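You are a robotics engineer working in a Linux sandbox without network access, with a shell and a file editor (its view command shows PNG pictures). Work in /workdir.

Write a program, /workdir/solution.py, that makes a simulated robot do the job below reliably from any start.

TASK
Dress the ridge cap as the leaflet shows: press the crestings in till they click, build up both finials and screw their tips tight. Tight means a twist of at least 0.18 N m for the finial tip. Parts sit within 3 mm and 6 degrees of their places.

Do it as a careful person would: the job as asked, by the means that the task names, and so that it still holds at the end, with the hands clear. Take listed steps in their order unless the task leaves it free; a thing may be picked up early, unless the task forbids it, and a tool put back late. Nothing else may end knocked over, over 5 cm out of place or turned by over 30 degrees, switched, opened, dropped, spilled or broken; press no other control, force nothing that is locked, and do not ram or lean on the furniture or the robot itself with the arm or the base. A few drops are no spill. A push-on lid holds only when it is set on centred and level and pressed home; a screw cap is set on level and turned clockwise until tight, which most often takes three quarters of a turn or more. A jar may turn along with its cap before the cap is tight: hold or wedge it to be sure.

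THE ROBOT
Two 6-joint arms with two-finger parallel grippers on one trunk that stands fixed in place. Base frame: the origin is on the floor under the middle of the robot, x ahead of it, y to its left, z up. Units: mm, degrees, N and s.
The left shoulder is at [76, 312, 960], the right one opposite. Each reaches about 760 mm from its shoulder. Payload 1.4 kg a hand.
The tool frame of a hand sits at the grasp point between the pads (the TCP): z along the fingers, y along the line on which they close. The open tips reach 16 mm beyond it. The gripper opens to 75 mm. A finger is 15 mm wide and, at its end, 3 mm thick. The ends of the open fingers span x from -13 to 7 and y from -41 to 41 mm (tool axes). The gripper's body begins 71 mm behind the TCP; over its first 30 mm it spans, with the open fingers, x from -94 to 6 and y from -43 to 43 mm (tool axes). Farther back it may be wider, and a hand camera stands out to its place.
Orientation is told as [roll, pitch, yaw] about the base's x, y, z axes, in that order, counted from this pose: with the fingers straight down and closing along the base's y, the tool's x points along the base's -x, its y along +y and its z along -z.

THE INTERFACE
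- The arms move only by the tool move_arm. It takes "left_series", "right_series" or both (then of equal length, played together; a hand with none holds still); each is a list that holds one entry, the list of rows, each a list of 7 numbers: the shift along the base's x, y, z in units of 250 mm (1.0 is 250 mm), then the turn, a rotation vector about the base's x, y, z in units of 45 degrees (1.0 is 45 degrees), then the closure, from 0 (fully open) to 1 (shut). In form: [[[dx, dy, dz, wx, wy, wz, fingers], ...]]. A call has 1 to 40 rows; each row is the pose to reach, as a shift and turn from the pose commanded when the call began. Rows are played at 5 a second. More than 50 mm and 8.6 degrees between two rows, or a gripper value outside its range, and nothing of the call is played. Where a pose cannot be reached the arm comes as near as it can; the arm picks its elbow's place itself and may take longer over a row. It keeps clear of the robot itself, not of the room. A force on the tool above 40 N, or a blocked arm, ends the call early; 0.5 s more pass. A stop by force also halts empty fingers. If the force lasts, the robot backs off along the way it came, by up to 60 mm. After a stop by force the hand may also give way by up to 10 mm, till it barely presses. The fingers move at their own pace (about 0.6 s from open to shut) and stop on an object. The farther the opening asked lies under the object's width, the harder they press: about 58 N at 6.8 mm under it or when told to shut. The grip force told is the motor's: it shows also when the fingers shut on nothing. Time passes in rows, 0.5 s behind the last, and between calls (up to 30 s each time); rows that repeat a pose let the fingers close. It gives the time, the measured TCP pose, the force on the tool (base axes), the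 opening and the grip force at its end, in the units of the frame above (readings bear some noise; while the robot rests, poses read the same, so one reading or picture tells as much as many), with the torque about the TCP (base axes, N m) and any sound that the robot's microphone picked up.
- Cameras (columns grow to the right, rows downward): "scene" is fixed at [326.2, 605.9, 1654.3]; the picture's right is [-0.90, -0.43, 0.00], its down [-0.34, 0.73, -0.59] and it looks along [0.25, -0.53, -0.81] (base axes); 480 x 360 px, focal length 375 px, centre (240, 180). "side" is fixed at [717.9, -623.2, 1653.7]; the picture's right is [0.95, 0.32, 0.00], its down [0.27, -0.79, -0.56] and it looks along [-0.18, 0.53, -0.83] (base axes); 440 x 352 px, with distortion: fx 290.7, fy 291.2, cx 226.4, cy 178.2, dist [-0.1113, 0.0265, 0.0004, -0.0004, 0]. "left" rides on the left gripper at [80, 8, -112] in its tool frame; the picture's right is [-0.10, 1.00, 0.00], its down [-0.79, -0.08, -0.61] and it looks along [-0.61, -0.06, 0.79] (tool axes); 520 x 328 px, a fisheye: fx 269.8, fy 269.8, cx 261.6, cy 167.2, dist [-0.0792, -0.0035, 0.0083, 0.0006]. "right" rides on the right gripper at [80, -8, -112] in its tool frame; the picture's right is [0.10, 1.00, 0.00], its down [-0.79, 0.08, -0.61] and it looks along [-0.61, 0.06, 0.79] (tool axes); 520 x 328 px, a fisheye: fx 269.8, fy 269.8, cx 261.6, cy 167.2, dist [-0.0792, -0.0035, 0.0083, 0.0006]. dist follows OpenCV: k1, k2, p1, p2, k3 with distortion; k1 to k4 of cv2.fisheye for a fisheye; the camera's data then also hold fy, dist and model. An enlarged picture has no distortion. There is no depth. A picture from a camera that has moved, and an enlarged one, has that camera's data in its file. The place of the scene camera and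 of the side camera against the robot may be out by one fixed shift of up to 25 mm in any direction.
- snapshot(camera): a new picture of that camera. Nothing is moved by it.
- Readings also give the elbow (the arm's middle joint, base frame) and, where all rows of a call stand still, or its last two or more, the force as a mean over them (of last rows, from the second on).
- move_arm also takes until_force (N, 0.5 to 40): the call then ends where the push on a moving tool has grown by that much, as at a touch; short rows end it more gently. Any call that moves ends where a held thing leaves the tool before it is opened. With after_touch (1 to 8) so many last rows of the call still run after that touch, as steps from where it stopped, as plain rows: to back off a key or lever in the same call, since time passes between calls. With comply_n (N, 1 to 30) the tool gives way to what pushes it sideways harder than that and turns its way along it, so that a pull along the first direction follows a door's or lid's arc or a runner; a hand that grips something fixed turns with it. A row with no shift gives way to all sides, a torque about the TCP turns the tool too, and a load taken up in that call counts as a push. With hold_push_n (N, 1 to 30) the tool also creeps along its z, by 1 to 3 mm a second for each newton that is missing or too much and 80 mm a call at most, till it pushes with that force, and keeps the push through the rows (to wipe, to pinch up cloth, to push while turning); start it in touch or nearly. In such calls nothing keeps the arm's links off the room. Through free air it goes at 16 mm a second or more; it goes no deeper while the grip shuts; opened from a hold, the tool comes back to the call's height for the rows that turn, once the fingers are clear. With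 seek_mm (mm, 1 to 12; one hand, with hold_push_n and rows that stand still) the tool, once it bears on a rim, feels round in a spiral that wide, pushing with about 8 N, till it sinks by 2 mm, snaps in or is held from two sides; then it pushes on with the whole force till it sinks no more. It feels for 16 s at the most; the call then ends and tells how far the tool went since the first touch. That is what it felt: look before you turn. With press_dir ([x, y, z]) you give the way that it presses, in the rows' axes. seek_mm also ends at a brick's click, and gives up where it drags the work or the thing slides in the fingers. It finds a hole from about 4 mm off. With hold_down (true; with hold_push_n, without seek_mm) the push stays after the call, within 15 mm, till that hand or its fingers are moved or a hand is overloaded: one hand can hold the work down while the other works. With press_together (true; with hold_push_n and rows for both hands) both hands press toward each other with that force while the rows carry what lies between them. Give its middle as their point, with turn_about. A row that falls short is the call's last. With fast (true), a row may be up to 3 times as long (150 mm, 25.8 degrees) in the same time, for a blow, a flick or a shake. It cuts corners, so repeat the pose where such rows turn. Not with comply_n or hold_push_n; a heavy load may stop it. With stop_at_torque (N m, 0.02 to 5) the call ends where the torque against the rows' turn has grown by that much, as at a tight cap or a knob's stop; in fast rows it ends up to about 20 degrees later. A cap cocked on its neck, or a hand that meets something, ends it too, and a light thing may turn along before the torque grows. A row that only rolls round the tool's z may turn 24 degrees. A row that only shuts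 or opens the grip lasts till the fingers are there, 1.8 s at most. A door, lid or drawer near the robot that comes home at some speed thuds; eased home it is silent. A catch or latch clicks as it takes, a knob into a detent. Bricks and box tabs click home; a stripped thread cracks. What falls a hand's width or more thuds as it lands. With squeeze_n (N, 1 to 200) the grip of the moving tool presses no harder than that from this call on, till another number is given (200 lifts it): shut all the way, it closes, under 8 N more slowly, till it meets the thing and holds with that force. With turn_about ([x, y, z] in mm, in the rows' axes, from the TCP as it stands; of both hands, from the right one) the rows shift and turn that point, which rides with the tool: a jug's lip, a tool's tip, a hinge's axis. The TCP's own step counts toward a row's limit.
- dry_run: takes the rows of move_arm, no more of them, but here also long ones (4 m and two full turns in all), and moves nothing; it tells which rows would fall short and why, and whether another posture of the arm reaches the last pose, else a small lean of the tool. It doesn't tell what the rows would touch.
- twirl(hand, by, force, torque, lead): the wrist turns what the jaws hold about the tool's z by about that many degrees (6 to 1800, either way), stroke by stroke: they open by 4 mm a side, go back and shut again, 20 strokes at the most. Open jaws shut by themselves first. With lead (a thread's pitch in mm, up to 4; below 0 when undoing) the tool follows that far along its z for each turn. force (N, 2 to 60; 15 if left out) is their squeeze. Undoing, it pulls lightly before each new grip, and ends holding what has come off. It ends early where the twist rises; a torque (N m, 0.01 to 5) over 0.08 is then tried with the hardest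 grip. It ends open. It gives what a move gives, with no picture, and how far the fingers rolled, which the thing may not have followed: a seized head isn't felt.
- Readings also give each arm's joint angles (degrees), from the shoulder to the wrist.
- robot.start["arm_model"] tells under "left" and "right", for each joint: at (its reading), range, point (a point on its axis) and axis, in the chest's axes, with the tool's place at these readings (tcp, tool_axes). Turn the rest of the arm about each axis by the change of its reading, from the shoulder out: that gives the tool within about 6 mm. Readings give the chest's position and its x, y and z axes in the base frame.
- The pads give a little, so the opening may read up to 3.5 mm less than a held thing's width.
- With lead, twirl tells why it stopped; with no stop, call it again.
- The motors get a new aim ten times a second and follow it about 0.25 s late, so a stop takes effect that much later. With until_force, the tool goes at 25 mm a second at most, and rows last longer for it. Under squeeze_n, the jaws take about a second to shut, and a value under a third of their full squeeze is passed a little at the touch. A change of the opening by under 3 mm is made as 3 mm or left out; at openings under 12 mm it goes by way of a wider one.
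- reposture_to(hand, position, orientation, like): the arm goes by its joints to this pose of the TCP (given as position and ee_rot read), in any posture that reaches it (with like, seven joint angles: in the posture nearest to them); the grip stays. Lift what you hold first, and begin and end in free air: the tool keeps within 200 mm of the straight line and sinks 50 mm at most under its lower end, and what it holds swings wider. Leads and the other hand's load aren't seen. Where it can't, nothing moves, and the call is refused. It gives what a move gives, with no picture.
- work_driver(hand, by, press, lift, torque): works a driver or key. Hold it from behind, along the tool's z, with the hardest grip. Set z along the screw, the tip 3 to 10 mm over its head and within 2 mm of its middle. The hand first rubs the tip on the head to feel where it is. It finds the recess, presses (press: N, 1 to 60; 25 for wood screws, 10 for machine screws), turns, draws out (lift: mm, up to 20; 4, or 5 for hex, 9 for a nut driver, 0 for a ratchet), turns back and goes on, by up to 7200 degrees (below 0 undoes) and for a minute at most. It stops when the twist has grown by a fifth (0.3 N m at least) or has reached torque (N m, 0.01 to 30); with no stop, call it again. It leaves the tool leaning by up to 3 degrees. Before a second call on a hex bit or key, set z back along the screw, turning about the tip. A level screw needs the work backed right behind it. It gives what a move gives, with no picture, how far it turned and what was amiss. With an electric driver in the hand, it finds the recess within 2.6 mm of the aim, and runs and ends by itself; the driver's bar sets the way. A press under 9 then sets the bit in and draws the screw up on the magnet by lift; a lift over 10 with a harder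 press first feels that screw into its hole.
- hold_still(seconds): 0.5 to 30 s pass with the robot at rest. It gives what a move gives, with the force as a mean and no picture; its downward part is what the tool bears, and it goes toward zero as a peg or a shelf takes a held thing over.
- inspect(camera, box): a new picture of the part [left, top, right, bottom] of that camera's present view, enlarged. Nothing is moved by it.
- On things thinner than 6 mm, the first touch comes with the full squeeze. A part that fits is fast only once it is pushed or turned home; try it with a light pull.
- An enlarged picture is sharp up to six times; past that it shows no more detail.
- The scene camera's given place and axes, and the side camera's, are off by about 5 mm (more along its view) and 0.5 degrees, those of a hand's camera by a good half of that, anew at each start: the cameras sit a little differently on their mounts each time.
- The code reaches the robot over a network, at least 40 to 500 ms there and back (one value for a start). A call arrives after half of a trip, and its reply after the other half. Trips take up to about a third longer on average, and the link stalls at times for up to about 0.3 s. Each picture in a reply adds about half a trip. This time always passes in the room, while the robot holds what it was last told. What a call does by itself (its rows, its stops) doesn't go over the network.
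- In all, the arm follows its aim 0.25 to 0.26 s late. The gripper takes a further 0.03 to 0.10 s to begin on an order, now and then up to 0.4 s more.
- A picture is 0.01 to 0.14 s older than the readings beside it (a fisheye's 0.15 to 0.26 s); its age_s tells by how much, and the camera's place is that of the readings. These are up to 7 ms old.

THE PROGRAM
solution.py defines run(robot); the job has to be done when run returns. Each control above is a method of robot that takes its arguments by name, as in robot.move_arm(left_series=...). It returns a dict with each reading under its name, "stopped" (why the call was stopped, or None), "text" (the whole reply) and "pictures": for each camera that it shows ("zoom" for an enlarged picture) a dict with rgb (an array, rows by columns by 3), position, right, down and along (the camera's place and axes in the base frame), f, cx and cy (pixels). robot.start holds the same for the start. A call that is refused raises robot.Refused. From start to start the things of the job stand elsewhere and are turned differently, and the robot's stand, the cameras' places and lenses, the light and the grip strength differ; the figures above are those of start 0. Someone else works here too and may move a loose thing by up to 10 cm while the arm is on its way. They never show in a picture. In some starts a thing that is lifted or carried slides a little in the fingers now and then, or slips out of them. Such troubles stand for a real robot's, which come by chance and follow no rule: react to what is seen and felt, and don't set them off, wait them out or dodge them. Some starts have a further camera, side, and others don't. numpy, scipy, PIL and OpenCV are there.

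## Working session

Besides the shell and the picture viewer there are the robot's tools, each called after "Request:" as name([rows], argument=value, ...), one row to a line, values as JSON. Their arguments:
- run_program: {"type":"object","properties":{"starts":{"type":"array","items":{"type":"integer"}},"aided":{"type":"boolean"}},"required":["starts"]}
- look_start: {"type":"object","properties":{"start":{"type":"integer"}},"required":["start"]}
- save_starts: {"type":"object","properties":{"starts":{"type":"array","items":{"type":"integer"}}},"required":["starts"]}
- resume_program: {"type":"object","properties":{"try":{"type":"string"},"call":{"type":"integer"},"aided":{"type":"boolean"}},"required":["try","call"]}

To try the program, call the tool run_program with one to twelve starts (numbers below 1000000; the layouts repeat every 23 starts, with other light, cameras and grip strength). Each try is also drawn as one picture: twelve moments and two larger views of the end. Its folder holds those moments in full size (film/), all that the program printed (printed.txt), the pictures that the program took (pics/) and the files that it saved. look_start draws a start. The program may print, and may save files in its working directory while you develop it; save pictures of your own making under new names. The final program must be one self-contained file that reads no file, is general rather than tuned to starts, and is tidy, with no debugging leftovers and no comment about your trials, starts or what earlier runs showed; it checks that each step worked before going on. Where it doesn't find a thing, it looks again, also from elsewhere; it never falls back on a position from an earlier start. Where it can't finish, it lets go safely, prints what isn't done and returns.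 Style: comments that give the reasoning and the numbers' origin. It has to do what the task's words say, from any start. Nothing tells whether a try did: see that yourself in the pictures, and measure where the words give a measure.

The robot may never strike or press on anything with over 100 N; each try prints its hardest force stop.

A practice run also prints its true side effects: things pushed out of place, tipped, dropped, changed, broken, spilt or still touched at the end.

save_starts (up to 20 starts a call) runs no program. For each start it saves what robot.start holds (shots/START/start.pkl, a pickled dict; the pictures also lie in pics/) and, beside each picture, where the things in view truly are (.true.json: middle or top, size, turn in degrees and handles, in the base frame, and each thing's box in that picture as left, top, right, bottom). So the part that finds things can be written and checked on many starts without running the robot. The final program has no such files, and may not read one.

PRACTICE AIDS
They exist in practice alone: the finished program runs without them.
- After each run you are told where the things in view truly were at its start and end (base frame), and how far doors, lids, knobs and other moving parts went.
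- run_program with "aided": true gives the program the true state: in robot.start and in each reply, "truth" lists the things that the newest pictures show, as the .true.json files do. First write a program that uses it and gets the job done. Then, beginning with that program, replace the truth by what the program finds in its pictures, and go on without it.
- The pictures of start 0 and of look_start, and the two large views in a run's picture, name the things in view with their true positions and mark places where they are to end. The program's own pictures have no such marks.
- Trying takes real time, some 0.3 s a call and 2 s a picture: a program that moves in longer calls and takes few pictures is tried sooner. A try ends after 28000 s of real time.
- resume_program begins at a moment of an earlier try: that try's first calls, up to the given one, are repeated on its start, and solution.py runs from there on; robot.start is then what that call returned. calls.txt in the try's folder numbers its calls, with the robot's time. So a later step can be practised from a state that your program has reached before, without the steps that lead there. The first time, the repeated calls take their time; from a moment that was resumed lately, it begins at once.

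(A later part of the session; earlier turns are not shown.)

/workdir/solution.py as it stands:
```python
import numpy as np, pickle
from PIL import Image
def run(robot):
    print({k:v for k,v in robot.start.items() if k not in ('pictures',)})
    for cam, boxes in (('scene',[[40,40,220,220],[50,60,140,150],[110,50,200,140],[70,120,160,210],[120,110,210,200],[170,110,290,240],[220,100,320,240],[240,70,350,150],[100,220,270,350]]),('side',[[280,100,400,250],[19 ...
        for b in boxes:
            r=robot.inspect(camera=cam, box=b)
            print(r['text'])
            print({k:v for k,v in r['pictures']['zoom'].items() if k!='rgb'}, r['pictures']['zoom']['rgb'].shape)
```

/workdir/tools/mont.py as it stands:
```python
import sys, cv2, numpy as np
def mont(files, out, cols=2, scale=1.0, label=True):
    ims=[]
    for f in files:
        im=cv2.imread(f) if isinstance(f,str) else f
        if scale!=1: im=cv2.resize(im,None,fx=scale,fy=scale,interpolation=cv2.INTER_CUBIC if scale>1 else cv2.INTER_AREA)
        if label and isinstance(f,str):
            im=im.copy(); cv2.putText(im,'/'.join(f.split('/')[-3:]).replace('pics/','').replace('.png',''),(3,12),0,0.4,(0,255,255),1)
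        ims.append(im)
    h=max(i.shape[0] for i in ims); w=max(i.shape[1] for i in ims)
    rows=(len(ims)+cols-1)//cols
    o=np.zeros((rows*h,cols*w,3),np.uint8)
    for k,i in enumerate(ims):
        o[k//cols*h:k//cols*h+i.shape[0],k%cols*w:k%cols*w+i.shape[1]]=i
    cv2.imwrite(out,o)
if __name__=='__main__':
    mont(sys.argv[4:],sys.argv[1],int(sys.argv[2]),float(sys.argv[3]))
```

View /workdir/v/a.png

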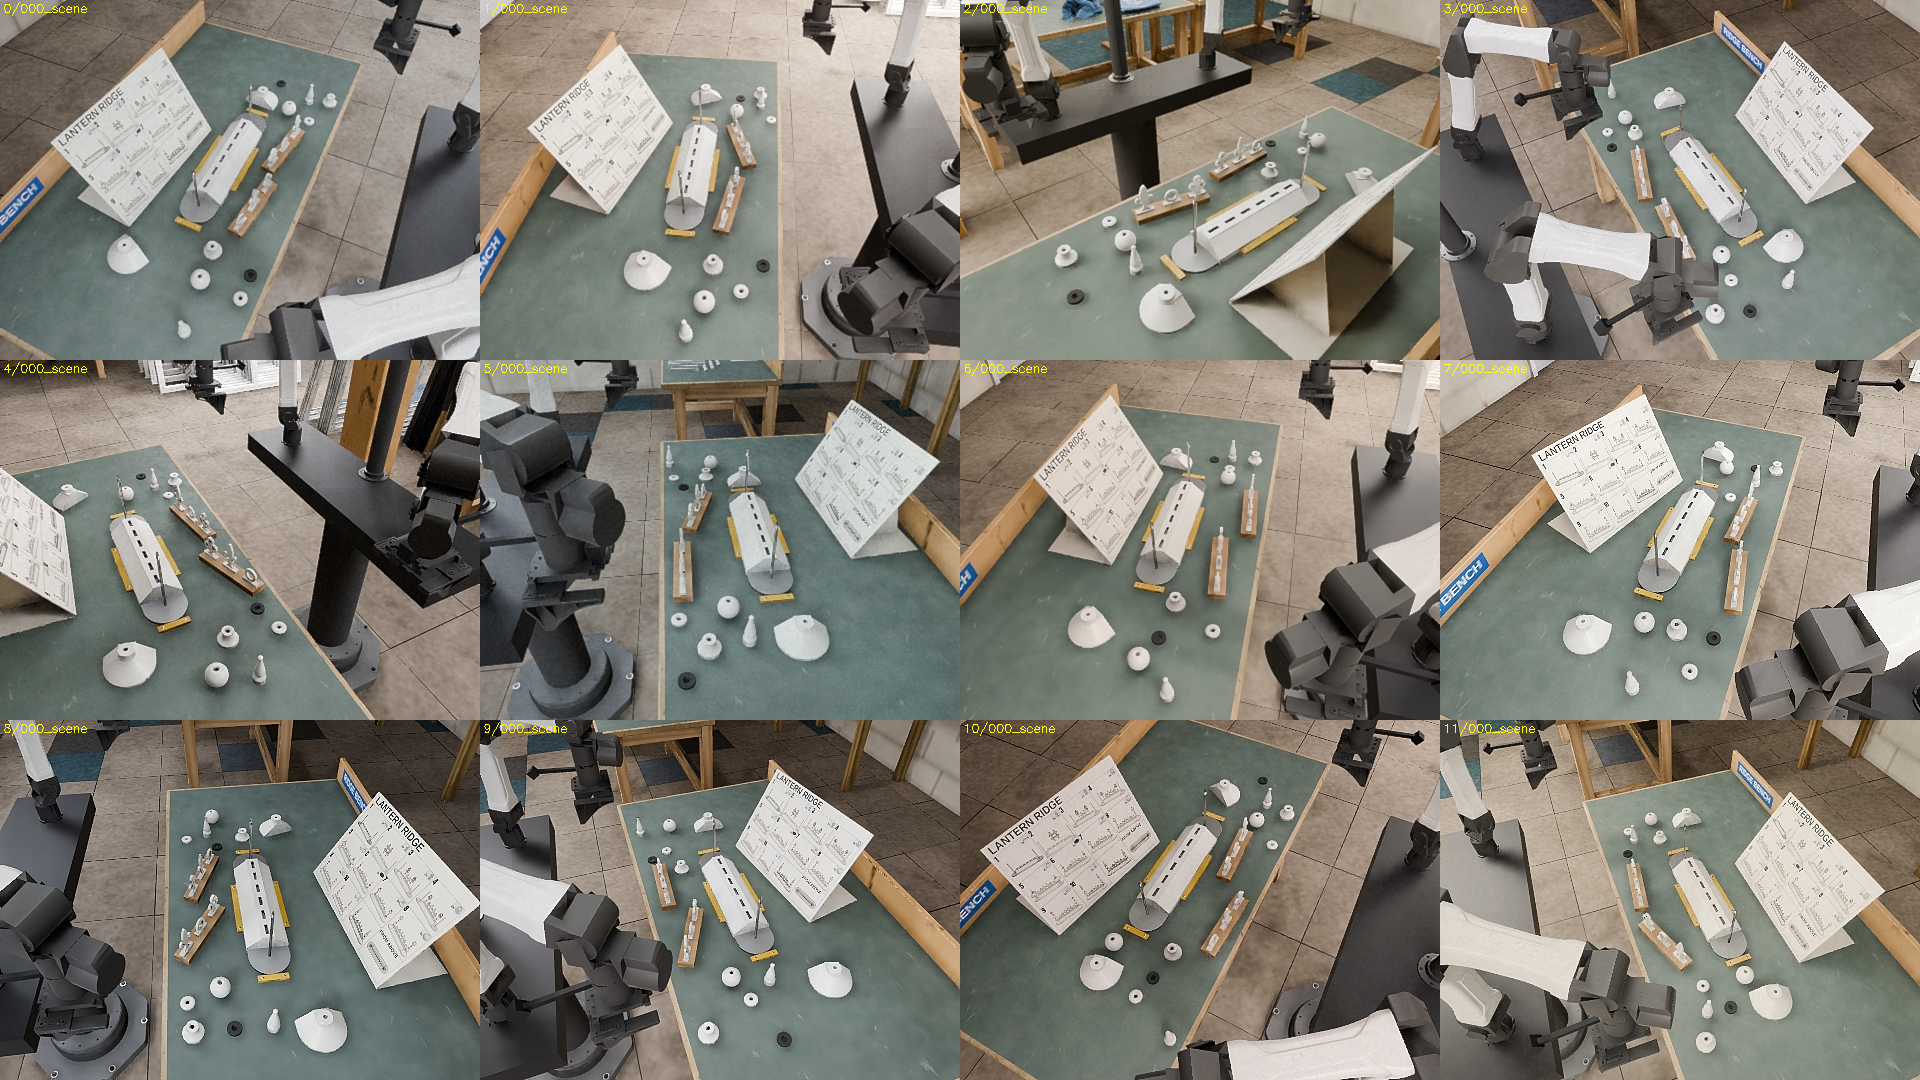

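```bash
cd /workdir; python3 tools/mont.py v/a.png 4 1.0 $(for i in 0 1 2 3 4 5 6 7 8 9 10 11; do echo shots/$i/pics/000_side.png; done); python3 - <<'EOF'
import pickle, json, numpy as np
for i in range(12):
    s=pickle.load(open(f'shots/{i}/start.pkl','rb'))
    T={}
    for c in ('scene','side','left','right'):
        for t in json.load(open(f'shots/{i}/pics/000_{c}.true.json'))['things']:
            T[(t['name'],tuple(t['centre']))]=t
    print(i, s['left_position'], s['right_position'], s['chest position'], len(T), s['pictures']['side']['position'], s['pictures']['side']['f'], s['pictures']['left']['f'], s['pictures']['left']['rgb'].shape)
    print('  ', '; '.join(f"{t['name'].split()[0 if 'crest' in t['name'] else 1]} {t['centre'][0]:.0f},{t['centre'][1]:.0f},{t['foot_top_z'][0]:.0f} {t['yaw']:.0f}" for k,t in sorted(T.items())))
print(s.keys())
print(set((t['name'],tuple(t['size'])) for t in T.values()))
EOF
```

```text
0 [251.1, 476.1, 965.3] [273.4, -448.9, 965.7] [-0.0, -0.0, 960.1] 16 [ 717.9 -623.2 1653.7] 290.7 269.8 (328, 520, 3)
   clover 518,-4,746 -97; clover 537,-96,746 -99; hood 676,-370,740 -94; hood 773,346,740 68; collar 453,318,740 77; collar 494,-323,740 -77; globe 560,321,740 56; globe 574,-339,740 -76; pedestal 459,-441,740 -117; pedestal 571,234,740 84; tip 538,441,740 -117; lily 514,-238,746 -99; lily 527,68,746 -97; ring 536,139,746 -97; washer 454,254,740 76; washer 650,-468,740 -98
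1 [248.6, 475.5, 964.5] [270.4, -445.9, 964.1] [-0.1, 0.1, 959.9] 16 [1089.8 -481.1 1614.1] 316.4 269.8 (328, 520, 3)
   clover 509,-96,746 -70; clover 536,10,746 -99; hood 685,-429,740 -64; hood 737,316,740 76; collar 436,-308,740 -92; collar 500,339,740 74; globe 558,-327,740 -85; globe 581,378,740 124; pedestal 478,-451,740 -119; pedestal 573,277,740 98; tip 612,449,740 -66; lily 548,81,746 -99; lily 558,-231,746 -70; ring 559,152,746 -99; washer 450,264,740 91; washer 550,-427,740 -87
2 [256.4, 473.9, 987.6] [268.7, -452.7, 965.5] [0.0, -0.1, 960.1] 16 [-810.7 1220.6 2240.3] 428.3 269.8 (328, 520, 3)
   clover 480,13,746 -87; clover 522,-108,746 -101; hood 749,-373,740 -84; hood 765,297,740 54; collar 459,-333,740 -73; collar 547,289,740 82; globe 551,353,740 84; globe 552,-339,740 -103; pedestal 504,-464,740 -99; pedestal 561,126,740 119; tip 486,364,740 -66; lily 477,85,746 -87; lily 494,-249,746 -101; ring 473,157,746 -87; washer 451,246,740 113; washer 611,-492,740 -118
3 [307.6, 122.4, 1000.8] [270.4, -448.9, 965.2] [-0.1, -0.1, 959.9] 16 [ 376.9  564.8 1664.2] 324.6 269.8 (328, 520, 3)
   clover 472,-2,746 -108; clover 493,-99,746 -96; hood 737,342,740 80; hood 741,-367,740 -87; collar 476,289,740 75; collar 549,-373,740 -101; globe 553,310,740 92; globe 562,-301,740 -99; pedestal 462,-432,740 -73; pedestal 554,237,740 75; tip 565,456,740 -96; lily 479,-242,746 -96; lily 495,66,746 -108; ring 517,134,746 -108; washer 461,220,740 59; washer 545,-469,740 -85
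4 [254.4, 468.3, 966.0] [266.5, -455.4, 966.0] [0.2, 0.0, 960.2] 16 [ 172.9  154.3 1878.1] 307.8 269.8 (328, 520, 3)
   clover 478,-87,746 -80; clover 504,22,746 -70; hood 792,262,740 76; hood 811,-459,740 -58; collar 459,306,740 58; collar 509,-331,740 -54; globe 635,-377,740 -66; globe 639,364,740 103; pedestal 460,-403,740 -82; pedestal 576,282,740 81; tip 560,399,740 -99; lily 479,89,746 -70; lily 504,-229,746 -80; ring 455,157,746 -70; washer 474,231,740 71; washer 555,-495,740 -68
5 [254.0, 470.4, 964.5] [269.1, -452.4, 965.6] [0.2, -0.2, 960.0] 16 [1305.2 -404.  1402. ] 357.1 269.8 (328, 520, 3)
   clover 461,-101,746 -92; clover 492,10,746 -109; hood 683,263,740 93; hood 695,-418,740 -95; collar 445,-329,740 -96; collar 449,294,740 90; globe 553,-320,740 -89; globe 584,368,740 89; pedestal 503,-408,740 -110; pedestal 559,288,740 71; tip 437,400,740 -92; lily 457,-245,746 -92; lily 515,79,746 -109; ring 539,147,746 -109; washer 453,-474,740 -98; washer 479,234,740 87
6 [249.1, 476.5, 965.0] [271.4, -444.4, 965.3] [0.1, 0.0, 959.9] 16 [ -217.6 -1088.9  2024.2] 428.3 269.8 (328, 520, 3)
   clover 453,-75,746 -85; clover 520,12,746 -82; hood 745,-371,740 -98; hood 773,342,740 60; collar 486,279,740 87; collar 558,-360,740 -68; globe 552,-291,740 -75; globe 627,390,740 97; pedestal 480,-432,740 -61; pedestal 591,224,740 90; tip 548,445,740 -114; lily 466,-219,746 -85; lily 510,83,746 -82; ring 501,155,746 -82; washer 604,322,740 106; washer 621,-406,740 -112
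7 [249.7, 472.8, 964.0] [273.6, -449.9, 965.2] [-0.1, -0.1, 959.9] 16 [ 253.5 1272.  2050.8] 428.3 269.8 (328, 520, 3)
   clover 483,-1,746 -80; clover 520,-89,746 -93; hood 681,-483,740 -98; hood 758,357,740 107; collar 501,348,740 66; collar 578,-253,740 -90; globe 630,-383,740 -87; globe 640,278,740 74; pedestal 468,-448,740 -91; pedestal 564,263,740 67; tip 603,425,740 -103; lily 471,70,746 -80; lily 512,-233,746 -93; ring 459,141,746 -80; washer 477,251,740 68; washer 537,-438,740 -95
8 [250.8, 474.6, 1014.2] [275.1, -449.4, 965.1] [0.1, 0.1, 960.0] 16 [  97.2  503.2 1661.3] 303.4 269.8 (328, 520, 3)
   clover 488,15,746 -113; clover 540,-70,746 -123; hood 753,-444,740 -86; hood 779,318,740 105; collar 460,-335,740 -70; collar 473,279,740 108; globe 539,-312,740 -112; globe 568,382,740 112; pedestal 471,-407,740 -86; pedestal 663,269,740 98; tip 544,303,740 -125; lily 463,-192,746 -123; lily 516,82,746 -113; ring 544,148,746 -113; washer 561,-408,740 -124; washer 572,230,740 119
9 [287.9, 166.8, 999.4] [271.9, -452.6, 965.4] [-0.1, -0.1, 960.2] 16 [  207.4 -1318.5  2040.2] 428.3 269.8 (328, 520, 3)
   clover 470,-8,746 -94; clover 533,-98,746 -115; hood 718,359,740 87; hood 799,-425,740 -110; collar 527,241,740 83; collar 585,-400,740 -86; globe 558,-332,740 -123; globe 570,368,740 111; pedestal 459,-445,740 -93; pedestal 551,127,740 101; tip 458,376,740 -88; lily 471,-228,746 -115; lily 474,64,746 -94; ring 479,136,746 -94; washer 468,210,740 58; washer 618,-515,740 -121
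10 [250.1, 477.1, 993.4] [271.6, -447.6, 965.5] [-0.0, 0.0, 960.1] 16 [ 117.8  945.  2319.6] 428.3 269.8 (328, 520, 3)
   clover 454,-12,746 -93; clover 533,-104,746 -86; hood 676,-413,740 -119; hood 691,341,740 102; collar 450,-263,740 -72; collar 574,345,740 93; globe 531,-325,740 -101; globe 701,249,740 94; pedestal 455,-407,740 -67; pedestal 549,197,740 94; tip 445,396,740 -127; lily 458,60,746 -93; lily 543,-247,746 -86; ring 463,132,746 -93; washer 561,283,740 85; washer 589,-522,740 -114
11 [250.3, 478.0, 963.9] [276.0, -447.4, 964.7] [0.0, 0.1, 959.9] 16 [ 108.2  825.3 1884.4] 409.1 269.8 (328, 520, 3)
   clover 464,-95,746 -70; clover 470,7,746 -98; hood 696,-440,740 -104; hood 764,357,740 88; collar 529,359,740 112; collar 543,-327,740 -123; globe 630,381,740 77; globe 660,-345,740 -91; pedestal 491,-464,740 -105; pedestal 629,275,740 68; tip 536,302,740 -69; lily 480,78,746 -98; lily 514,-231,746 -70; ring 490,149,746 -98; washer 494,244,740 117; washer 588,-407,740 -129
dict_keys(['stopped', 'text', 't', 'left_position', 'left_ee_rot', 'left_contact_force', 'left_ft_torque', 'left_grip_width', 'left_grasp_force', 'left_joint angles', 'left_elbow', 'right_position', 'right_ee_rot', 'right_contact_force', 'right_ft_torque', 'right_grip_width', 'right_grasp_force', 'right_joint angles', 'right_elbow', 'chest position', 'chest axes', 'pictures', 'arm_model'])
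{('clover cresting', (48.0, 14.0, 75.0)), ('ring cresting', (48.0, 14.0, 55.0)), ('finial pedestal', (48.0, 48.0, 36.0)), ('lily cresting', (48.0, 14.0, 94.0)), ('finial collar', (34.0, 34.0, 12.0)), ('weather washer', (34.0, 34.0, 8.0)), ('finial globe', (47.0, 47.0, 44.0)), ('finial tip', (28.0, 28.0, 79.0)), ('end hood', (80.0, 110.0, 54.0))}
```

View /workdir/v/a.png

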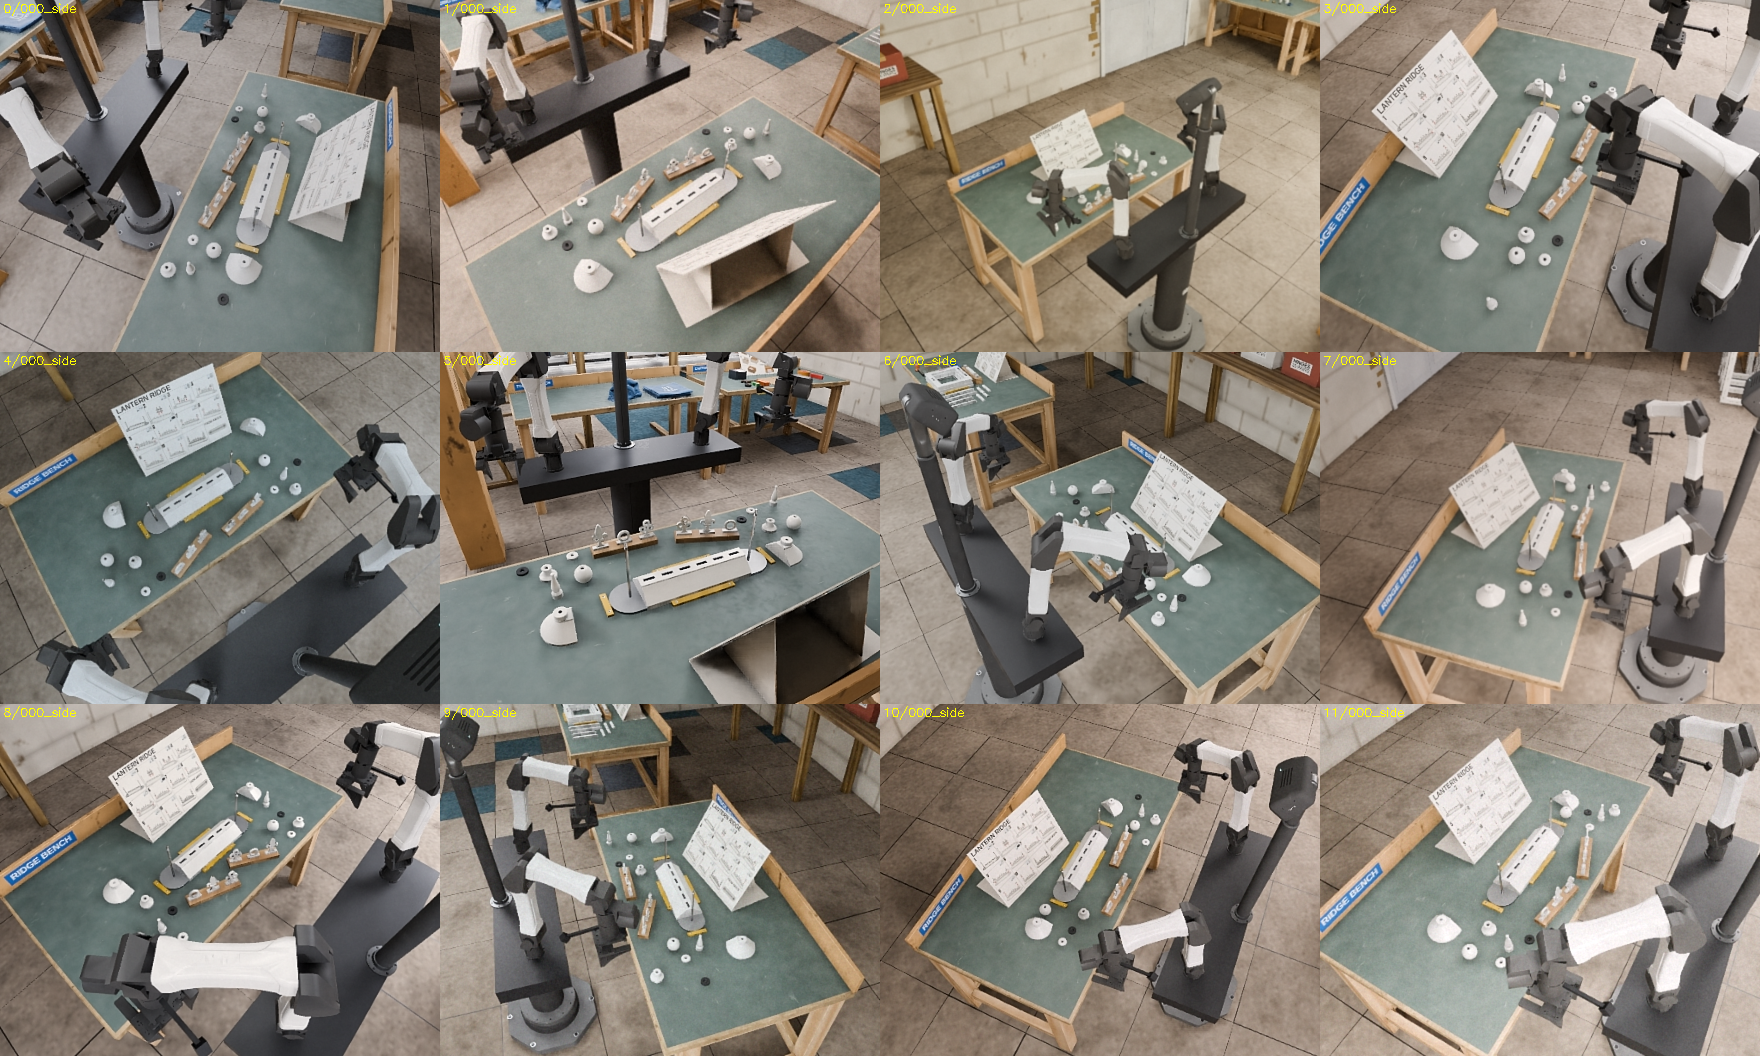

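```bash
cd /workdir; cat > tools/devbase.py <<'EOF'
import numpy as np, pickle, time
from scipy.spatial.transform import Rotation as Rot
R0=np.diag([-1.,1,-1])
LOG=[]
def rpy2R(e): return Rot.from_euler('xyz',e,degrees=True).as_matrix()@R0
class Dev:
    def __init__(s,robot):
        s.r=robot; s.last=robot.start; s.n=0
        s.cmd={h:[np.array(s.last[h+'_position']),rpy2R(s.last[h+'_ee_rot']),0.] for h in ('left','right')}
        s.rec('start',robot.start)
    def rec(s,tag,r):
        d={k:v for k,v in r.items() if k!='pictures'}; d['tag']=tag
        d['pictures']=r.get('pictures',{}); d['cmd']={h:[np.copy(x) for x in v] for h,v in s.cmd.items()}
        if 'left_position' in r: s.last=r
        d['state']={k:v for k,v in s.last.items() if k not in('pictures','truth','text','arm_model')}
        LOG.append(d); return r
    def go(s,h,p=None,e=None,g=None,step=40,hold=2,tag='',**kw):
        p0,Ra,g0=s.cmd[h]
        p=p0 if p is None else np.array(p,float); Rb=Ra if e is None else (rpy2R(e) if np.ndim(e)==1 else e); g=g0 if g is None else g
        w=Rot.from_matrix(Rb@Ra.T).as_rotvec(degrees=True)
        n=int(max(1,np.ceil(np.linalg.norm(p-p0)/step),np.ceil(np.linalg.norm(w)/8)))
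        rows=[list((p-p0)*k/n/250)+list(w*k/n/45)+[g] for k in range(1,n+1)]
        rows+= [rows[-1]]*hold
        t=time.time()
        r=s.r.move_arm(**{h+'_series':[rows]},**kw)
        s.cmd[h]=[p,Rb,g]
        print(tag,h,'cmd',p.round(1),e if np.ndim(e)==1 else '','->',r[h+'_position'],r[h+'_ee_rot'],'F',r[h+'_contact_force'],'T',r[h+'_ft_torque'],'w',r[h+'_grip_width'],r[h+'_grasp_force'],'q',r[h+'_joint angles'],'t',r['t'],'stop',r['stopped'],list(r.get('pictures',{})),round(time.time()-t,1))
        return s.rec(tag,r)
    def snap(s,c,tag=''): return s.rec(tag,s.r.snapshot(camera=c))
    def zoom(s,c,box,tag=''): return s.rec(tag+':'+c,s.r.inspect(camera=c,box=[int(b) for b in box]))
    def save(s): pickle.dump(LOG,open('log.pkl','wb'))
EOF
cat > tools/e1.py <<'EOF'
def run(robot):
    d=Dev(robot)
    r=d.go('right',[500,-380,960],[0,0,0]); print(r['text'])
    r=d.snap('right'); print(r['text'], r.keys())
    d.zoom('right',[160,100,360,226])
    d.go('right',[640,-200,960],[0,0,0]); d.snap('right')
    d.zoom('right',[160,40,360,226])
    d.go('right',[560,-60,960],[0,0,0]); d.snap('right')
    d.go('right',[520,-160,950],[0,0,60]); d.snap('right')
    d.go('right',[520,-160,950],[0,0,90]); d.snap('right')
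    d.go('right',[640,-60,950],[0,0,90]); d.snap('right')
    d.go('right',[640,-60,950],[0,0,0]); d.snap('right')
    d.go('right',[640,-60,950],[0,0,-60]); d.snap('right')
    d.go('right',[640,-60,950],[0,0,-90]); d.snap('right')
    r=robot.dry_run(right_series=[[[0.5,0,0,0,0,0,0],[1,0,0,0,0,0,0]]]); print(r)
    r=robot.hold_still(seconds=1); print(r['text'])
    d.save()
EOF
cat tools/devbase.py tools/e1.py > solution.py
```

```text
(no output)
```

Request:
run_program(starts=[0], aided=true)

```text
start 0: the program ran to its end; ended at 25 s after 22 calls; force stops 0; side effects: none; picture: runs/003_start0/film.png
truly, at the start (base frame, mm): end hood middle [773.0, 346.0, 767.0], turned 68.0 degrees; weather washer middle [454.0, 254.0, 744.0], turned 76.0 degrees; finial pedestal middle [571.0, 234.0, 758.0], turned 84.0 degrees; finial globe middle [560.0, 321.0, 762.0], turned 56.0 degrees; finial collar middle [453.0, 318.0, 746.0], turned 77.0 degrees; end hood middle [676.0, -370.0, 767.0], turned -94.0 degrees; weather washer middle [650.0, -468.0, 744.0], turned -98.0 degrees; finial pedestal middle [459.0, -441.0, 758.0], turned -117.0 degrees; finial globe middle [574.0, -339.0, 762.0], turned -76.0 degrees; finial collar middle [494.0, -323.0, 746.0], turned -77.0 degrees; lily cresting middle [527.0, 68.0, 793.0], turned -97.0 degrees; clover cresting middle [518.0, -4.0, 783.0], turned -97.0 degrees; ring cresting middle [536.0, 139.0, 774.0], turned -97.0 degrees; finial tip middle [538.0, 441.0, 779.0], turned -117.0 degrees; lily cresting middle [514.0, -238.0, 793.0], turned -99.0 degrees; clover cresting middle [537.0, -96.0, 783.0], turned -99.0 degrees
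truly, at the end (base frame, mm): end hood middle [773.0, 346.0, 767.0], turned 68.0 degrees; weather washer middle [454.0, 254.0, 744.0], turned 76.0 degrees; finial pedestal middle [571.0, 234.0, 758.0], turned 84.0 degrees; finial globe middle [560.0, 321.0, 762.0], turned 56.0 degrees; finial collar middle [453.0, 318.0, 746.0], turned 77.0 degrees; end hood middle [676.0, -370.0, 767.0], turned -94.0 degrees; weather washer middle [650.0, -468.0, 744.0], turned -98.0 degrees; finial pedestal middle [459.0, -441.0, 758.0], turned -117.0 degrees; finial globe middle [574.0, -339.0, 762.0], turned -76.0 degrees; finial collar middle [494.0, -323.0, 746.0], turned -77.0 degrees; lily cresting middle [527.0, 68.0, 793.0], turned -97.0 degrees; clover cresting middle [518.0, -4.0, 783.0], turned -97.0 degrees; ring cresting middle [536.0, 139.0, 774.0], turned -97.0 degrees; finial tip middle [538.0, 441.0, 779.0], turned -117.0 degrees; lily cresting middle [514.0, -238.0, 793.0], turned -99.0 degrees; clover cresting middle [537.0, -96.0, 783.0], turned -99.0 degrees
40.0, 784.0]}, {'name': 'finial collar', 'centre': [453.0, 318.0, 746.0], 'size': [34.0, 34.0, 12.0], 'yaw': 77.0, 'tilt': 0, 'foot_top_z': [740.0, 752.0]}, {'name': 'end hood', 'centre': [676.0, -370.0, 767.0], 'size': [80.0, 110.0, 54.0], 'yaw': -94.0, 'tilt': 0, 'foot_top_z': [740.0, 794.0]}, {'name': 'weather washer', 'centre': [650.0, -468.0, 744.0], 'size': [34.0, 34.0, 8.0], 'yaw': -98.0, 'tilt': 0, 'foot_top_z': [740.0, 748.0]}, {'name': 'finial pedestal', 'centre': [459.0, -441.0, 758.0], 'size': [48.0, 48.0, 36.0], 'yaw': -117.0, 'tilt': 0, 'foot_top_z': [740.0, 776.0]}, {'name': 'finial globe', 'centre': [574.0, -339.0, 762.0], 'size': [47.0, 47.0, 44.0], 'yaw': -76.0, 'tilt': 0, 'foot_top_z':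 [740.0, 784.0]}, {'name': 'finial collar', 'centre': [494.0, -323.0, 746.0], 'size': [34.0, 34.0, 12.0], 'yaw': -77.0, 'tilt': 0, 'foot_top_z': [740.0, 752.0]}, {'name': 'lily cresting', 'centre': [527.0, 68.0, 793.0], 'size': [48.0, 14.0, 94.0], 'yaw': -97.0, 'tilt': 0, 'foot_top_z': [746.0, 840.0]}, {'name': 'clover cresting', 'centre': [518.0, -4.0, 783.0], 'size': [48.0, 14.0, 75.0], 'yaw': -97.0, 'tilt': 0, 'foot_top_z': [746.0, 821.0]}, {'name': 'ring cresting', 'centre': [536.0, 139.0, 774.0], 'size': [48.0, 14.0, 55.0], 'yaw': -97.0, 'tilt': 0, 'foot_top_z': [746.0, 801.0]}, {'name': 'finial tip', 'centre': [538.0, 441.0, 779.0], 'size': [28.0, 28.0, 79.0], 'yaw': -117.0, 'tilt': 0, 'foot_top_z': [740.0, 819.0]}, {'name': 'lily cresting', 'centre': [514.0, -238.0, 793.0], 'size': [48.0, 14.0, 94.0], 'yaw': -99.0, 'tilt': 0, 'foot_top_z': [746.0, 840.0]}, {'name': 'clover cresting', 'centre': [537.0, -96.0, 783.0], 'size': [48.0, 14.0, 75.0], 'yaw': -99.0, 'tilt': 0, 'foot_top_z': [746.0, 821.0]}], 'pictures': {}}
t: 24.9
left_position: [251.0, 476.1, 965.3]
left_ee_rot: [0.3, 0.8, 0.9]
left_contact_force: [-0.7, -0.3, -0.6]
left_mean force: [0.1, 0.01, 0.02]
left_ft_torque: [0.01, 0.01, 0.0]
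left_grip_width: 74.9
left_grasp_force: 0.1
left_joint angles: [-36.6, 5.3, 0.0, 102.5, 72.7, 90.7, -35.7]
left_elbow: [96.0, 325.9, 1223.2]
right_position: [459.1, -240.6, 941.6]
right_ee_rot: [-2.0, 0.0, -88.8]
right_contact_force: [2.8, 0.7, 0.3]
right_mean force: [3.18, 0.32, 0.54]
right_ft_torque: [0.01, 0.01, 0.02]
right_grip_width: 74.9
right_grasp_force: 0.1
right_joint angles: [2.2, 31.1, 0.0, 73.6, 77.3, 90.0, 91.0]
right_elbow: [216.0, -294.0, 1185.9]
chest position: [-0.0, -0.0, 960.1]
chest axes: [[1.0, 0.0, 0.0], [0.0, 1.0, 0.0], [0.0, 0.0, 1.0]]
```

```bash
cd /workdir; ls runs; R=$(ls -d runs/* | tail -1); cat $R/printed.txt; cat $R/calls.txt | cut -c1-200; ls $R $R/pics
```

```text
002_start0
003_start0
 right cmd [ 500. -380.  960.] [0, 0, 0] -> [460.2, -395.5, 961.8] [-0.4, -1.3, 0.7] F [-3.9, 1.2, -1.2] T [0.02, -0.07, 0.03] w 74.9 0.1 q [-12.0, 43.4, 0.0, 48.7, 86.5, 90.1, -12.7] t 1.7 stop None [] 1.0
t: 1.7
left_position: [251.0, 476.1, 965.3]
left_ee_rot: [0.3, 0.8, 0.9]
left_contact_force: [-0.3, 0.9, 0.0]
left_ft_torque: [-0.03, 0.01, 0.04]
left_grip_width: 74.9
left_grasp_force: 0.0
left_joint angles: [-36.6, 5.3, 0.0, 102.5, 72.7, 90.7, -35.7]
left_elbow: [96.0, 325.9, 1223.2]
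right_position: [460.2, -395.5, 961.8]
right_ee_rot: [-0.4, -1.3, 0.7]
right_contact_force: [-3.9, 1.2, -1.2]
right_ft_torque: [0.02, -0.07, 0.03]
right_grip_width: 74.9
right_grasp_force: 0.1
right_joint angles: [-12.0, 43.4, 0.0, 48.7, 86.5, 90.1, -12.7]
right_elbow: [257.0, -342.0, 1152.1]
right hand out of reach, approached as far as the arm can: row 5 (row 5: joint 4 at its end (1 is at the shoulder); short by 6.0 mm and 0.0 degrees)
right joints allow a turn about the tool's z of: [130.0, -110.0]
chest position: [-0.0, -0.0, 960.1]
chest axes: [[1.0, 0.0001, 0.0], [-0.0001, 1.0, 0.0], [0.0, 0.0, 1.0]]
taken dict_keys(['stopped', 'text', 'taken', 'truth', 'pictures'])
 right cmd [ 640. -200.  960.] [0, 0, 0] -> [461.6, -388.4, 963.1] [-0.3, -1.2, 0.4] F [-4.0, 0.8, -1.2] T [0.0, 0.01, 0.01] w 74.9 0.0 q [-11.2, 43.7, 0.0, 47.9, 87.2, 90.1, -11.6] t 3.3 stop None [] 0.6
 right cmd [560. -60. 960.] [0, 0, 0] -> [381.6, -245.5, 955.5] [-0.1, 1.3, 0.7] F [2.8, 0.2, 1.7] T [-0.01, 0.04, 0.06] w 74.9 0.1 q [8.5, 23.0, 0.0, 82.6, 75.7, 90.0, 7.8] t 6.0 stop None [] 1.1
 right cmd [ 520. -160.  950.] [0, 0, 60] -> [342.1, -344.0, 947.5] [1.0, 0.6, 59.2] F [1.9, 0.6, 0.4] T [0.0, -0.01, -0.05] w 74.9 0.0 q [-1.1, 8.6, 0.0, 102.8, 69.7, 90.0, -60.3] t 9.0 stop None [] 1.4
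 right cmd [ 520. -160.  950.] [0, 0, 90] -> [341.1, -347.6, 947.4] [1.1, 0.0, 88.1] F [2.2, -1.0, 1.6] T [-0.03, 0.04, 0.0] w 74.9 0.1 q [-0.7, 3.8, 0.0, 108.1, 69.2, 90.0, -88.8] t 11.2 stop None [] 0.9
 right cmd [640. -60. 950.] [0, 0, 90] -> [461.5, -247.8, 953.4] [-0.9, -0.3, 90.7] F [-2.5, -1.0, 0.1] T [0.04, -0.01, 0.02] w 74.9 0.1 q [13.4, 31.0, 0.0, 71.0, 77.0, 89.9, -77.3] t 13.5 stop None [] 1.0
 right cmd [640. -60. 950.] [0, 0, 0] -> [460.0, -242.6, 954.4] [0.2, -1.3, 1.2] F [-4.2, 0.2, -1.7] T [0.0, -0.04, 0.04] w 74.9 0.0 q [7.5, 40.7, 0.0, 54.9, 83.0, 89.9, 6.3] t 17.3 stop None [] 1.9
 right cmd [640. -60. 950.] [0, 0, -60] -> [460.2, -240.1, 940.8] [-1.5, 0.8, -58.5] F [3.5, 0.9, 1.1] T [0.01, 0.02, 0.02] w 74.9 0.1 q [3.0, 37.0, 0.0, 64.6, 80.1, 90.0, 61.5] t 20.3 stop None [] 1.4
 right cmd [640. -60. 950.] [0, 0, -90] -> [458.8, -239.9, 941.6] [-2.0, 0.0, -88.4] F [3.7, 1.8, 0.7] T [0.03, 0.02, 0.01] w 74.9 0.1 q [2.3, 31.2, 0.0, 73.5, 77.3, 90.0, 90.8] t 22.6 stop None [] 0.9
{'stopped': None, 'text': 'right hand would fall short: row 1, 2 (row 1: joint 4 at its end (1 is at the shoulder); short by 63.0 mm and 0.0 degrees; no clear posture reaches the last pose from here)', 'right hand would fall short': 'row 1, 2 (row 1: joint 4 at its end (1 is at the shoulder); short by 63.0 mm and 0.0 degrees; no clear posture reaches the last pose from here)', 'truth': [{'name': 'end hood', 'centre': [773.0, 346.0, 767.0], 'size': [80.0, 110.0, 54.0], 'yaw': 68.0, 'tilt': 0, 'foot_top_z': [740.0, 794.0]}, {'name': 'weather washer', 'centre': [454.0, 254.0, 744.0], 'size': [34.0, 34.0, 8.0], 'yaw': 76.0, 'tilt': 0, 'foot_top_z': [740.0, 748.0]}, {'name': 'finial pedestal', 'centre': [571.0, 234.0, 758.0], 'size': [48.0, 48.0, 36.0], 'yaw': 84.0, 'tilt': 0, 'foot_top_z':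 [740.0, 776.0]}, {'name': 'finial globe', 'centre': [560.0, 321.0, 762.0], 'size': [47.0, 47.0, 44.0], 'yaw': 56.0, 'tilt': 0, 'foot_top_z': [740.0, 784.0]}, {'name': 'finial collar', 'centre': [453.0, 318.0, 746.0], 'size': [34.0, 34.0, 12.0], 'yaw': 77.0, 'tilt': 0, 'foot_top_z': [740.0, 752.0]}, {'name': 'end hood', 'centre': [676.0, -370.0, 767.0], 'size': [80.0, 110.0, 54.0], 'yaw': -94.0, 'tilt': 0, 'foot_top_z': [740.0, 794.0]}, {'name': 'weather washer', 'centre': [650.0, -468.0, 744.0], 'size': [34.0, 34.0, 8.0], 'yaw': -98.0, 'tilt': 0, 'foot_top_z': [740.0, 748.0]}, {'name': 'finial pedestal', 'centre': [459.0, -441.0, 758.0], 'size': [48.0, 48.0, 36.0], 'yaw': -117.0, 'tilt': 0, 'foot_top_z': [740.0, 776.0]}, {'name': 'finial globe', 'centre': [574.0, -339.0, 762.0], 'size': [47.0, 47.0, 44.0], 'yaw': -76.0, 'tilt': 0, 'foot_top_z': [740.0, 784.0]}, {'name': 'finial collar', 'centre': [494.0, -323.0, 746.0], 'size': [34.0, 34.0, 12.0], 'yaw': -77.0, 'tilt': 0, 'foot_top_z': [740.0, 752.0]}, {'name': 'lily cresting', 'centre': [527.0, 68.0, 793.0], 'size': [48.0, 14.0, 94.0], 'yaw': -97.0, 'tilt': 0, 'foot_top_z': [746.0, 840.0]}, {'name': 'clover cresting', 'centre': [518.0, -4.0, 783.0], 'size': [48.0, 14.0, 75.0], 'yaw': -97.0, 'tilt': 0, 'foot_top_z': [746.0, 821.0]}, {'name': 'ring cresting', 'centre': [536.0, 139.0, 774.0], 'size': [48.0, 14.0, 55.0], 'yaw': -97.0, 'tilt': 0, 'foot_top_z': [746.0, 801.0]}, {'name': 'finial tip', 'centre': [538.0, 441.0, 779.0], 'size': [28.0, 28.0, 79.0], 'yaw': -117.0, 'tilt': 0, 'foot_top_z': [740.0, 819.0]}, {'name': 'lily cresting', 'centre': [514.0, -238.0, 793.0], 'size': [48.0, 14.0, 94.0], 'yaw': -99.0, 'tilt': 0, 'foot_top_z': [746.0, 840.0]}, {'name': 'clover cresting', 'centre': [537.0, -96.0, 783.0], 'size':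 [48.0, 14.0, 75.0], 'yaw': -99.0, 'tilt': 0, 'foot_top_z': [746.0, 821.0]}], 'pictures': {}}
t: 24.9
left_position: [251.0, 476.1, 965.3]
left_ee_rot: [0.3, 0.8, 0.9]
left_contact_force: [-0.7, -0.3, -0.6]
left_mean force: [0.1, 0.01, 0.02]
left_ft_torque: [0.01, 0.01, 0.0]
left_grip_width: 74.9
left_grasp_force: 0.1
left_joint angles: [-36.6, 5.3, 0.0, 102.5, 72.7, 90.7, -35.7]
left_elbow: [96.0, 325.9, 1223.2]
right_position: [459.1, -240.6, 941.6]
right_ee_rot: [-2.0, 0.0, -88.8]
right_contact_force: [2.8, 0.7, 0.3]
right_mean force: [3.18, 0.32, 0.54]
right_ft_torque: [0.01, 0.01, 0.02]
right_grip_width: 74.9
right_grasp_force: 0.1
right_joint angles: [2.2, 31.1, 0.0, 73.6, 77.3, 90.0, 91.0]
right_elbow: [216.0, -294.0, 1185.9]
chest position: [-0.0, -0.0, 960.1]
chest axes: [[1.0, 0.0, 0.0], [0.0, 1.0, 0.0], [0.0, 0.0, 1.0]]
1 1.7 s move_arm
2 1.9 s snapshot
3 2.2 s inspect
4 3.3 s move_arm
5 3.5 s snapshot
6 3.8 s inspect
7 6.0 s move_arm
8 6.2 s snapshot
9 9.0 s move_arm
10 9.2 s snapshot
11 11.2 s move_arm
12 11.4 s snapshot
13 13.5 s move_arm
14 13.7 s snapshot
15 17.3 s move_arm
16 17.5 s snapshot
17 20.3 s move_arm
18 20.5 s snapshot
19 22.6 s move_arm
20 22.9 s snapshot
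21 23.2 s dry_run
22 24.9 s hold_still
runs/003_start0:
calls.txt
film
film.png
log.pkl
pics
printed.txt
solution.py

runs/003_start0/pics:
000_left.json
000_left.png
000_right.json
000_right.png
000_scene.json
000_scene.png
000_side.json
000_side.png
002_right.json
002_right.png
003_zoom.json
003_zoom.png
005_right.json
005_right.png
006_zoom.json
006_zoom.png
009_right.json
009_right.png
011_right.json
011_right.png
014_right.json
014_right.png
016_right.json
016_right.png
019_right.json
019_right.png
021_right.json
021_right.png
024_right.json
024_right.png
```

```bash
cd /workdir; cat > tools/kin.py <<'EOF'
import numpy as np, pickle
from scipy.spatial.transform import Rotation as Rot
from scipy.optimize import least_squares
R0=np.diag([-1.,1,-1])
def rpy2R(e): return Rot.from_euler('xyz',e,degrees=True).as_matrix()@R0
def rot(a,deg):
    a=np.asarray(a,float); a=a/np.linalg.norm(a); t=np.radians(deg)
    K=np.array([[0,-a[2],a[1]],[a[2],0,-a[0]],[-a[1],a[0],0]])
    return np.eye(3)+np.sin(t)*K+(1-np.cos(t))*K@K
J=[0,1,3,4,5,6]
class Kin:
    def __init__(s,start,h):
        m=start['arm_model'][h]; c=np.array(start['chest position']); c=np.array([0,0,960.])
        s.at=np.array(m['at'])[J]; s.rng=np.array(m['range'])[J]; s.pt=np.array(m['point'])[J]+c; s.ax=np.array(m['axis'])[J]
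        s.tcp=np.array(m['tcp'])+c; s.R=np.array(m['tool_axes']).T
    def fk(s,q,full=False):
        R=np.eye(3); t=np.zeros(3); P=[];A=[]
        for i in range(6):
            P.append(R@s.pt[i]+t); A.append(R@s.ax[i])
            Ri=rot(s.ax[i],q[i]-s.at[i]); t=t+R@(s.pt[i]-Ri@s.pt[i]); R=R@Ri
        if full: return R@s.tcp+t, R@s.R, np.array(P), np.array(A)
        return R@s.tcp+t, R@s.R
    def ik(s,p,R,q0=None,m=0):
        q=np.array([0,45,60,60,90,0.]) if q0 is None else np.array(q0,float)
        for it in range(60):
            pp,RR,P,A=s.fk(q,True)
            e=np.r_[p-pp,200*Rot.from_matrix(R@RR.T).as_rotvec()]
            if np.linalg.norm(e)<0.05: break
            Jm=np.vstack([np.cross(A,pp-P).T,200*A.T])
            dq=np.degrees(np.linalg.solve(Jm.T@Jm+25*np.eye(6),Jm.T@e))
            dq*=min(1,20/np.abs(dq).max())
            q=np.clip(q+dq,s.rng[:,0]+m,s.rng[:,1]-m)
        return q,np.linalg.norm(e)
EOF
cat > /tmp/a.py <<'EOF'
import sys; sys.path.insert(0,'tools')
from kin import *
np.set_printoptions(precision=1,suppress=True,linewidth=200)
L=pickle.load(open('runs/003_start0/log.pkl','rb')); st=L[0]
k=Kin(st,'right')
for d in L:
    if 'right_position' in d:
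        p,R=k.fk(np.array(d['right_joint angles'])[J]); print(p-d['right_position'],Rot.from_matrix(R@rpy2R(d['right_ee_rot']).T).as_rotvec(degrees=True))
p,R,P,A=k.fk([0,0,90,0,90,0],True); print(p,R,P,A,sep='\n')
p,R,P,A=k.fk([0,90,0,0,90,0],True); print(p,R,P,A,sep='\n')
# max reach for lean and height
for lean in (0,10,20,30,40,50,60,75):
    row=[]
    for z in (745,765,790,820,850,880,910,940,980):
        lo=300;hi=900
        for _ in range(10):
            x=(lo+hi)/2
            q,e=k.ik(np.array([x,-300,z]),rpy2R([0,-lean,0]))
            if e<0.5: lo=x
            else: hi=x
        row.append(int(lo-60))
    print(lean,row)
EOF
python3 /tmp/a.py; P=runs/003_start0/pics; python3 tools/mont.py v/a.png 3 1.2 $P/002_right.png $P/003_zoom.png $P/009_right.png $P/016_right.png $P/019_right.png $P/024_right.png
```

```text
[ 0.4 -0.3  0.1] [-0.1 -0.  -0. ]
[ 0.   0.2 -0.2] [-0. -0. -0.]
[-0.4 -0.4 -0.2] [-0.  0. -0.]
[ 0.1 -0.4  0.2] [-0.1 -0.  -0. ]
[0.2 0.3 0.2] [ 0.  -0.1  0. ]
[0.1 0.2 0.1] [-0. -0. -0.]
[ 0.1 -0.4  0.2] [ 0.  -0.1 -0. ]
[-0.2  0.4  0.3] [ 0.1 -0.1 -0. ]
[-0.1 -0.2  0. ] [ 0. -0. -0.]
[ 0.2  0.  -0. ] [-0.  -0.  -0.1]
[ 565.2 -300.  1240. ]
[[-0. -0.  1.]
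 [ 0.  1.  0.]
 [-1.  0.  0.]]
[[  60.  -300.   919.1]
 [  80.  -300.   960. ]
 [  80.  -300.  1224. ]
 [ 325.  -300.  1284. ]
 [ 398.9 -300.  1323.5]
 [ 434.3 -300.  1284. ]]
[[ 0.  0.  1.]
 [ 0.  1.  0.]
 [ 0.  1. -0.]
 [ 0.  1.  0.]
 [-0.  0. -1.]
 [ 1.  0.  0.]]
[ 829.2 -300.1  976. ]
[[-0. -0.  1.]
 [ 0.  1.  0.]
 [-1.  0.  0.]]
[[  60.  -300.   919.1]
 [  80.  -300.   960. ]
 [ 343.9 -300.   960. ]
 [ 588.9 -300.  1020. ]
 [ 662.9 -300.1 1059.6]
 [ 698.2 -300.  1020.1]]
[[ 0.  0.  1.]
 [ 0.  1.  0.]
 [ 0.  1. -0.]
 [ 0.  1. -0.]
 [-0.  0. -1.]
 [ 1.  0.  0.]]
0 [491, 490, 487, 482, 474, 463, 447, 425, 384]
10 [534, 532, 529, 524, 517, 508, 496, 481, 453]
20 [576, 575, 572, 567, 560, 551, 541, 527, 506]
30 [618, 617, 615, 610, 604, 596, 586, 573, 554]
40 [657, 657, 655, 652, 647, 640, 631, 620, 602]
50 [691, 692, 691, 690, 686, 680, 673, 664, 648]
60 [719, 721, 722, 722, 720, 716, 711, 704, 691]
75 [745, 749, 752, 755, 756, 756, 754, 750, 742]
```

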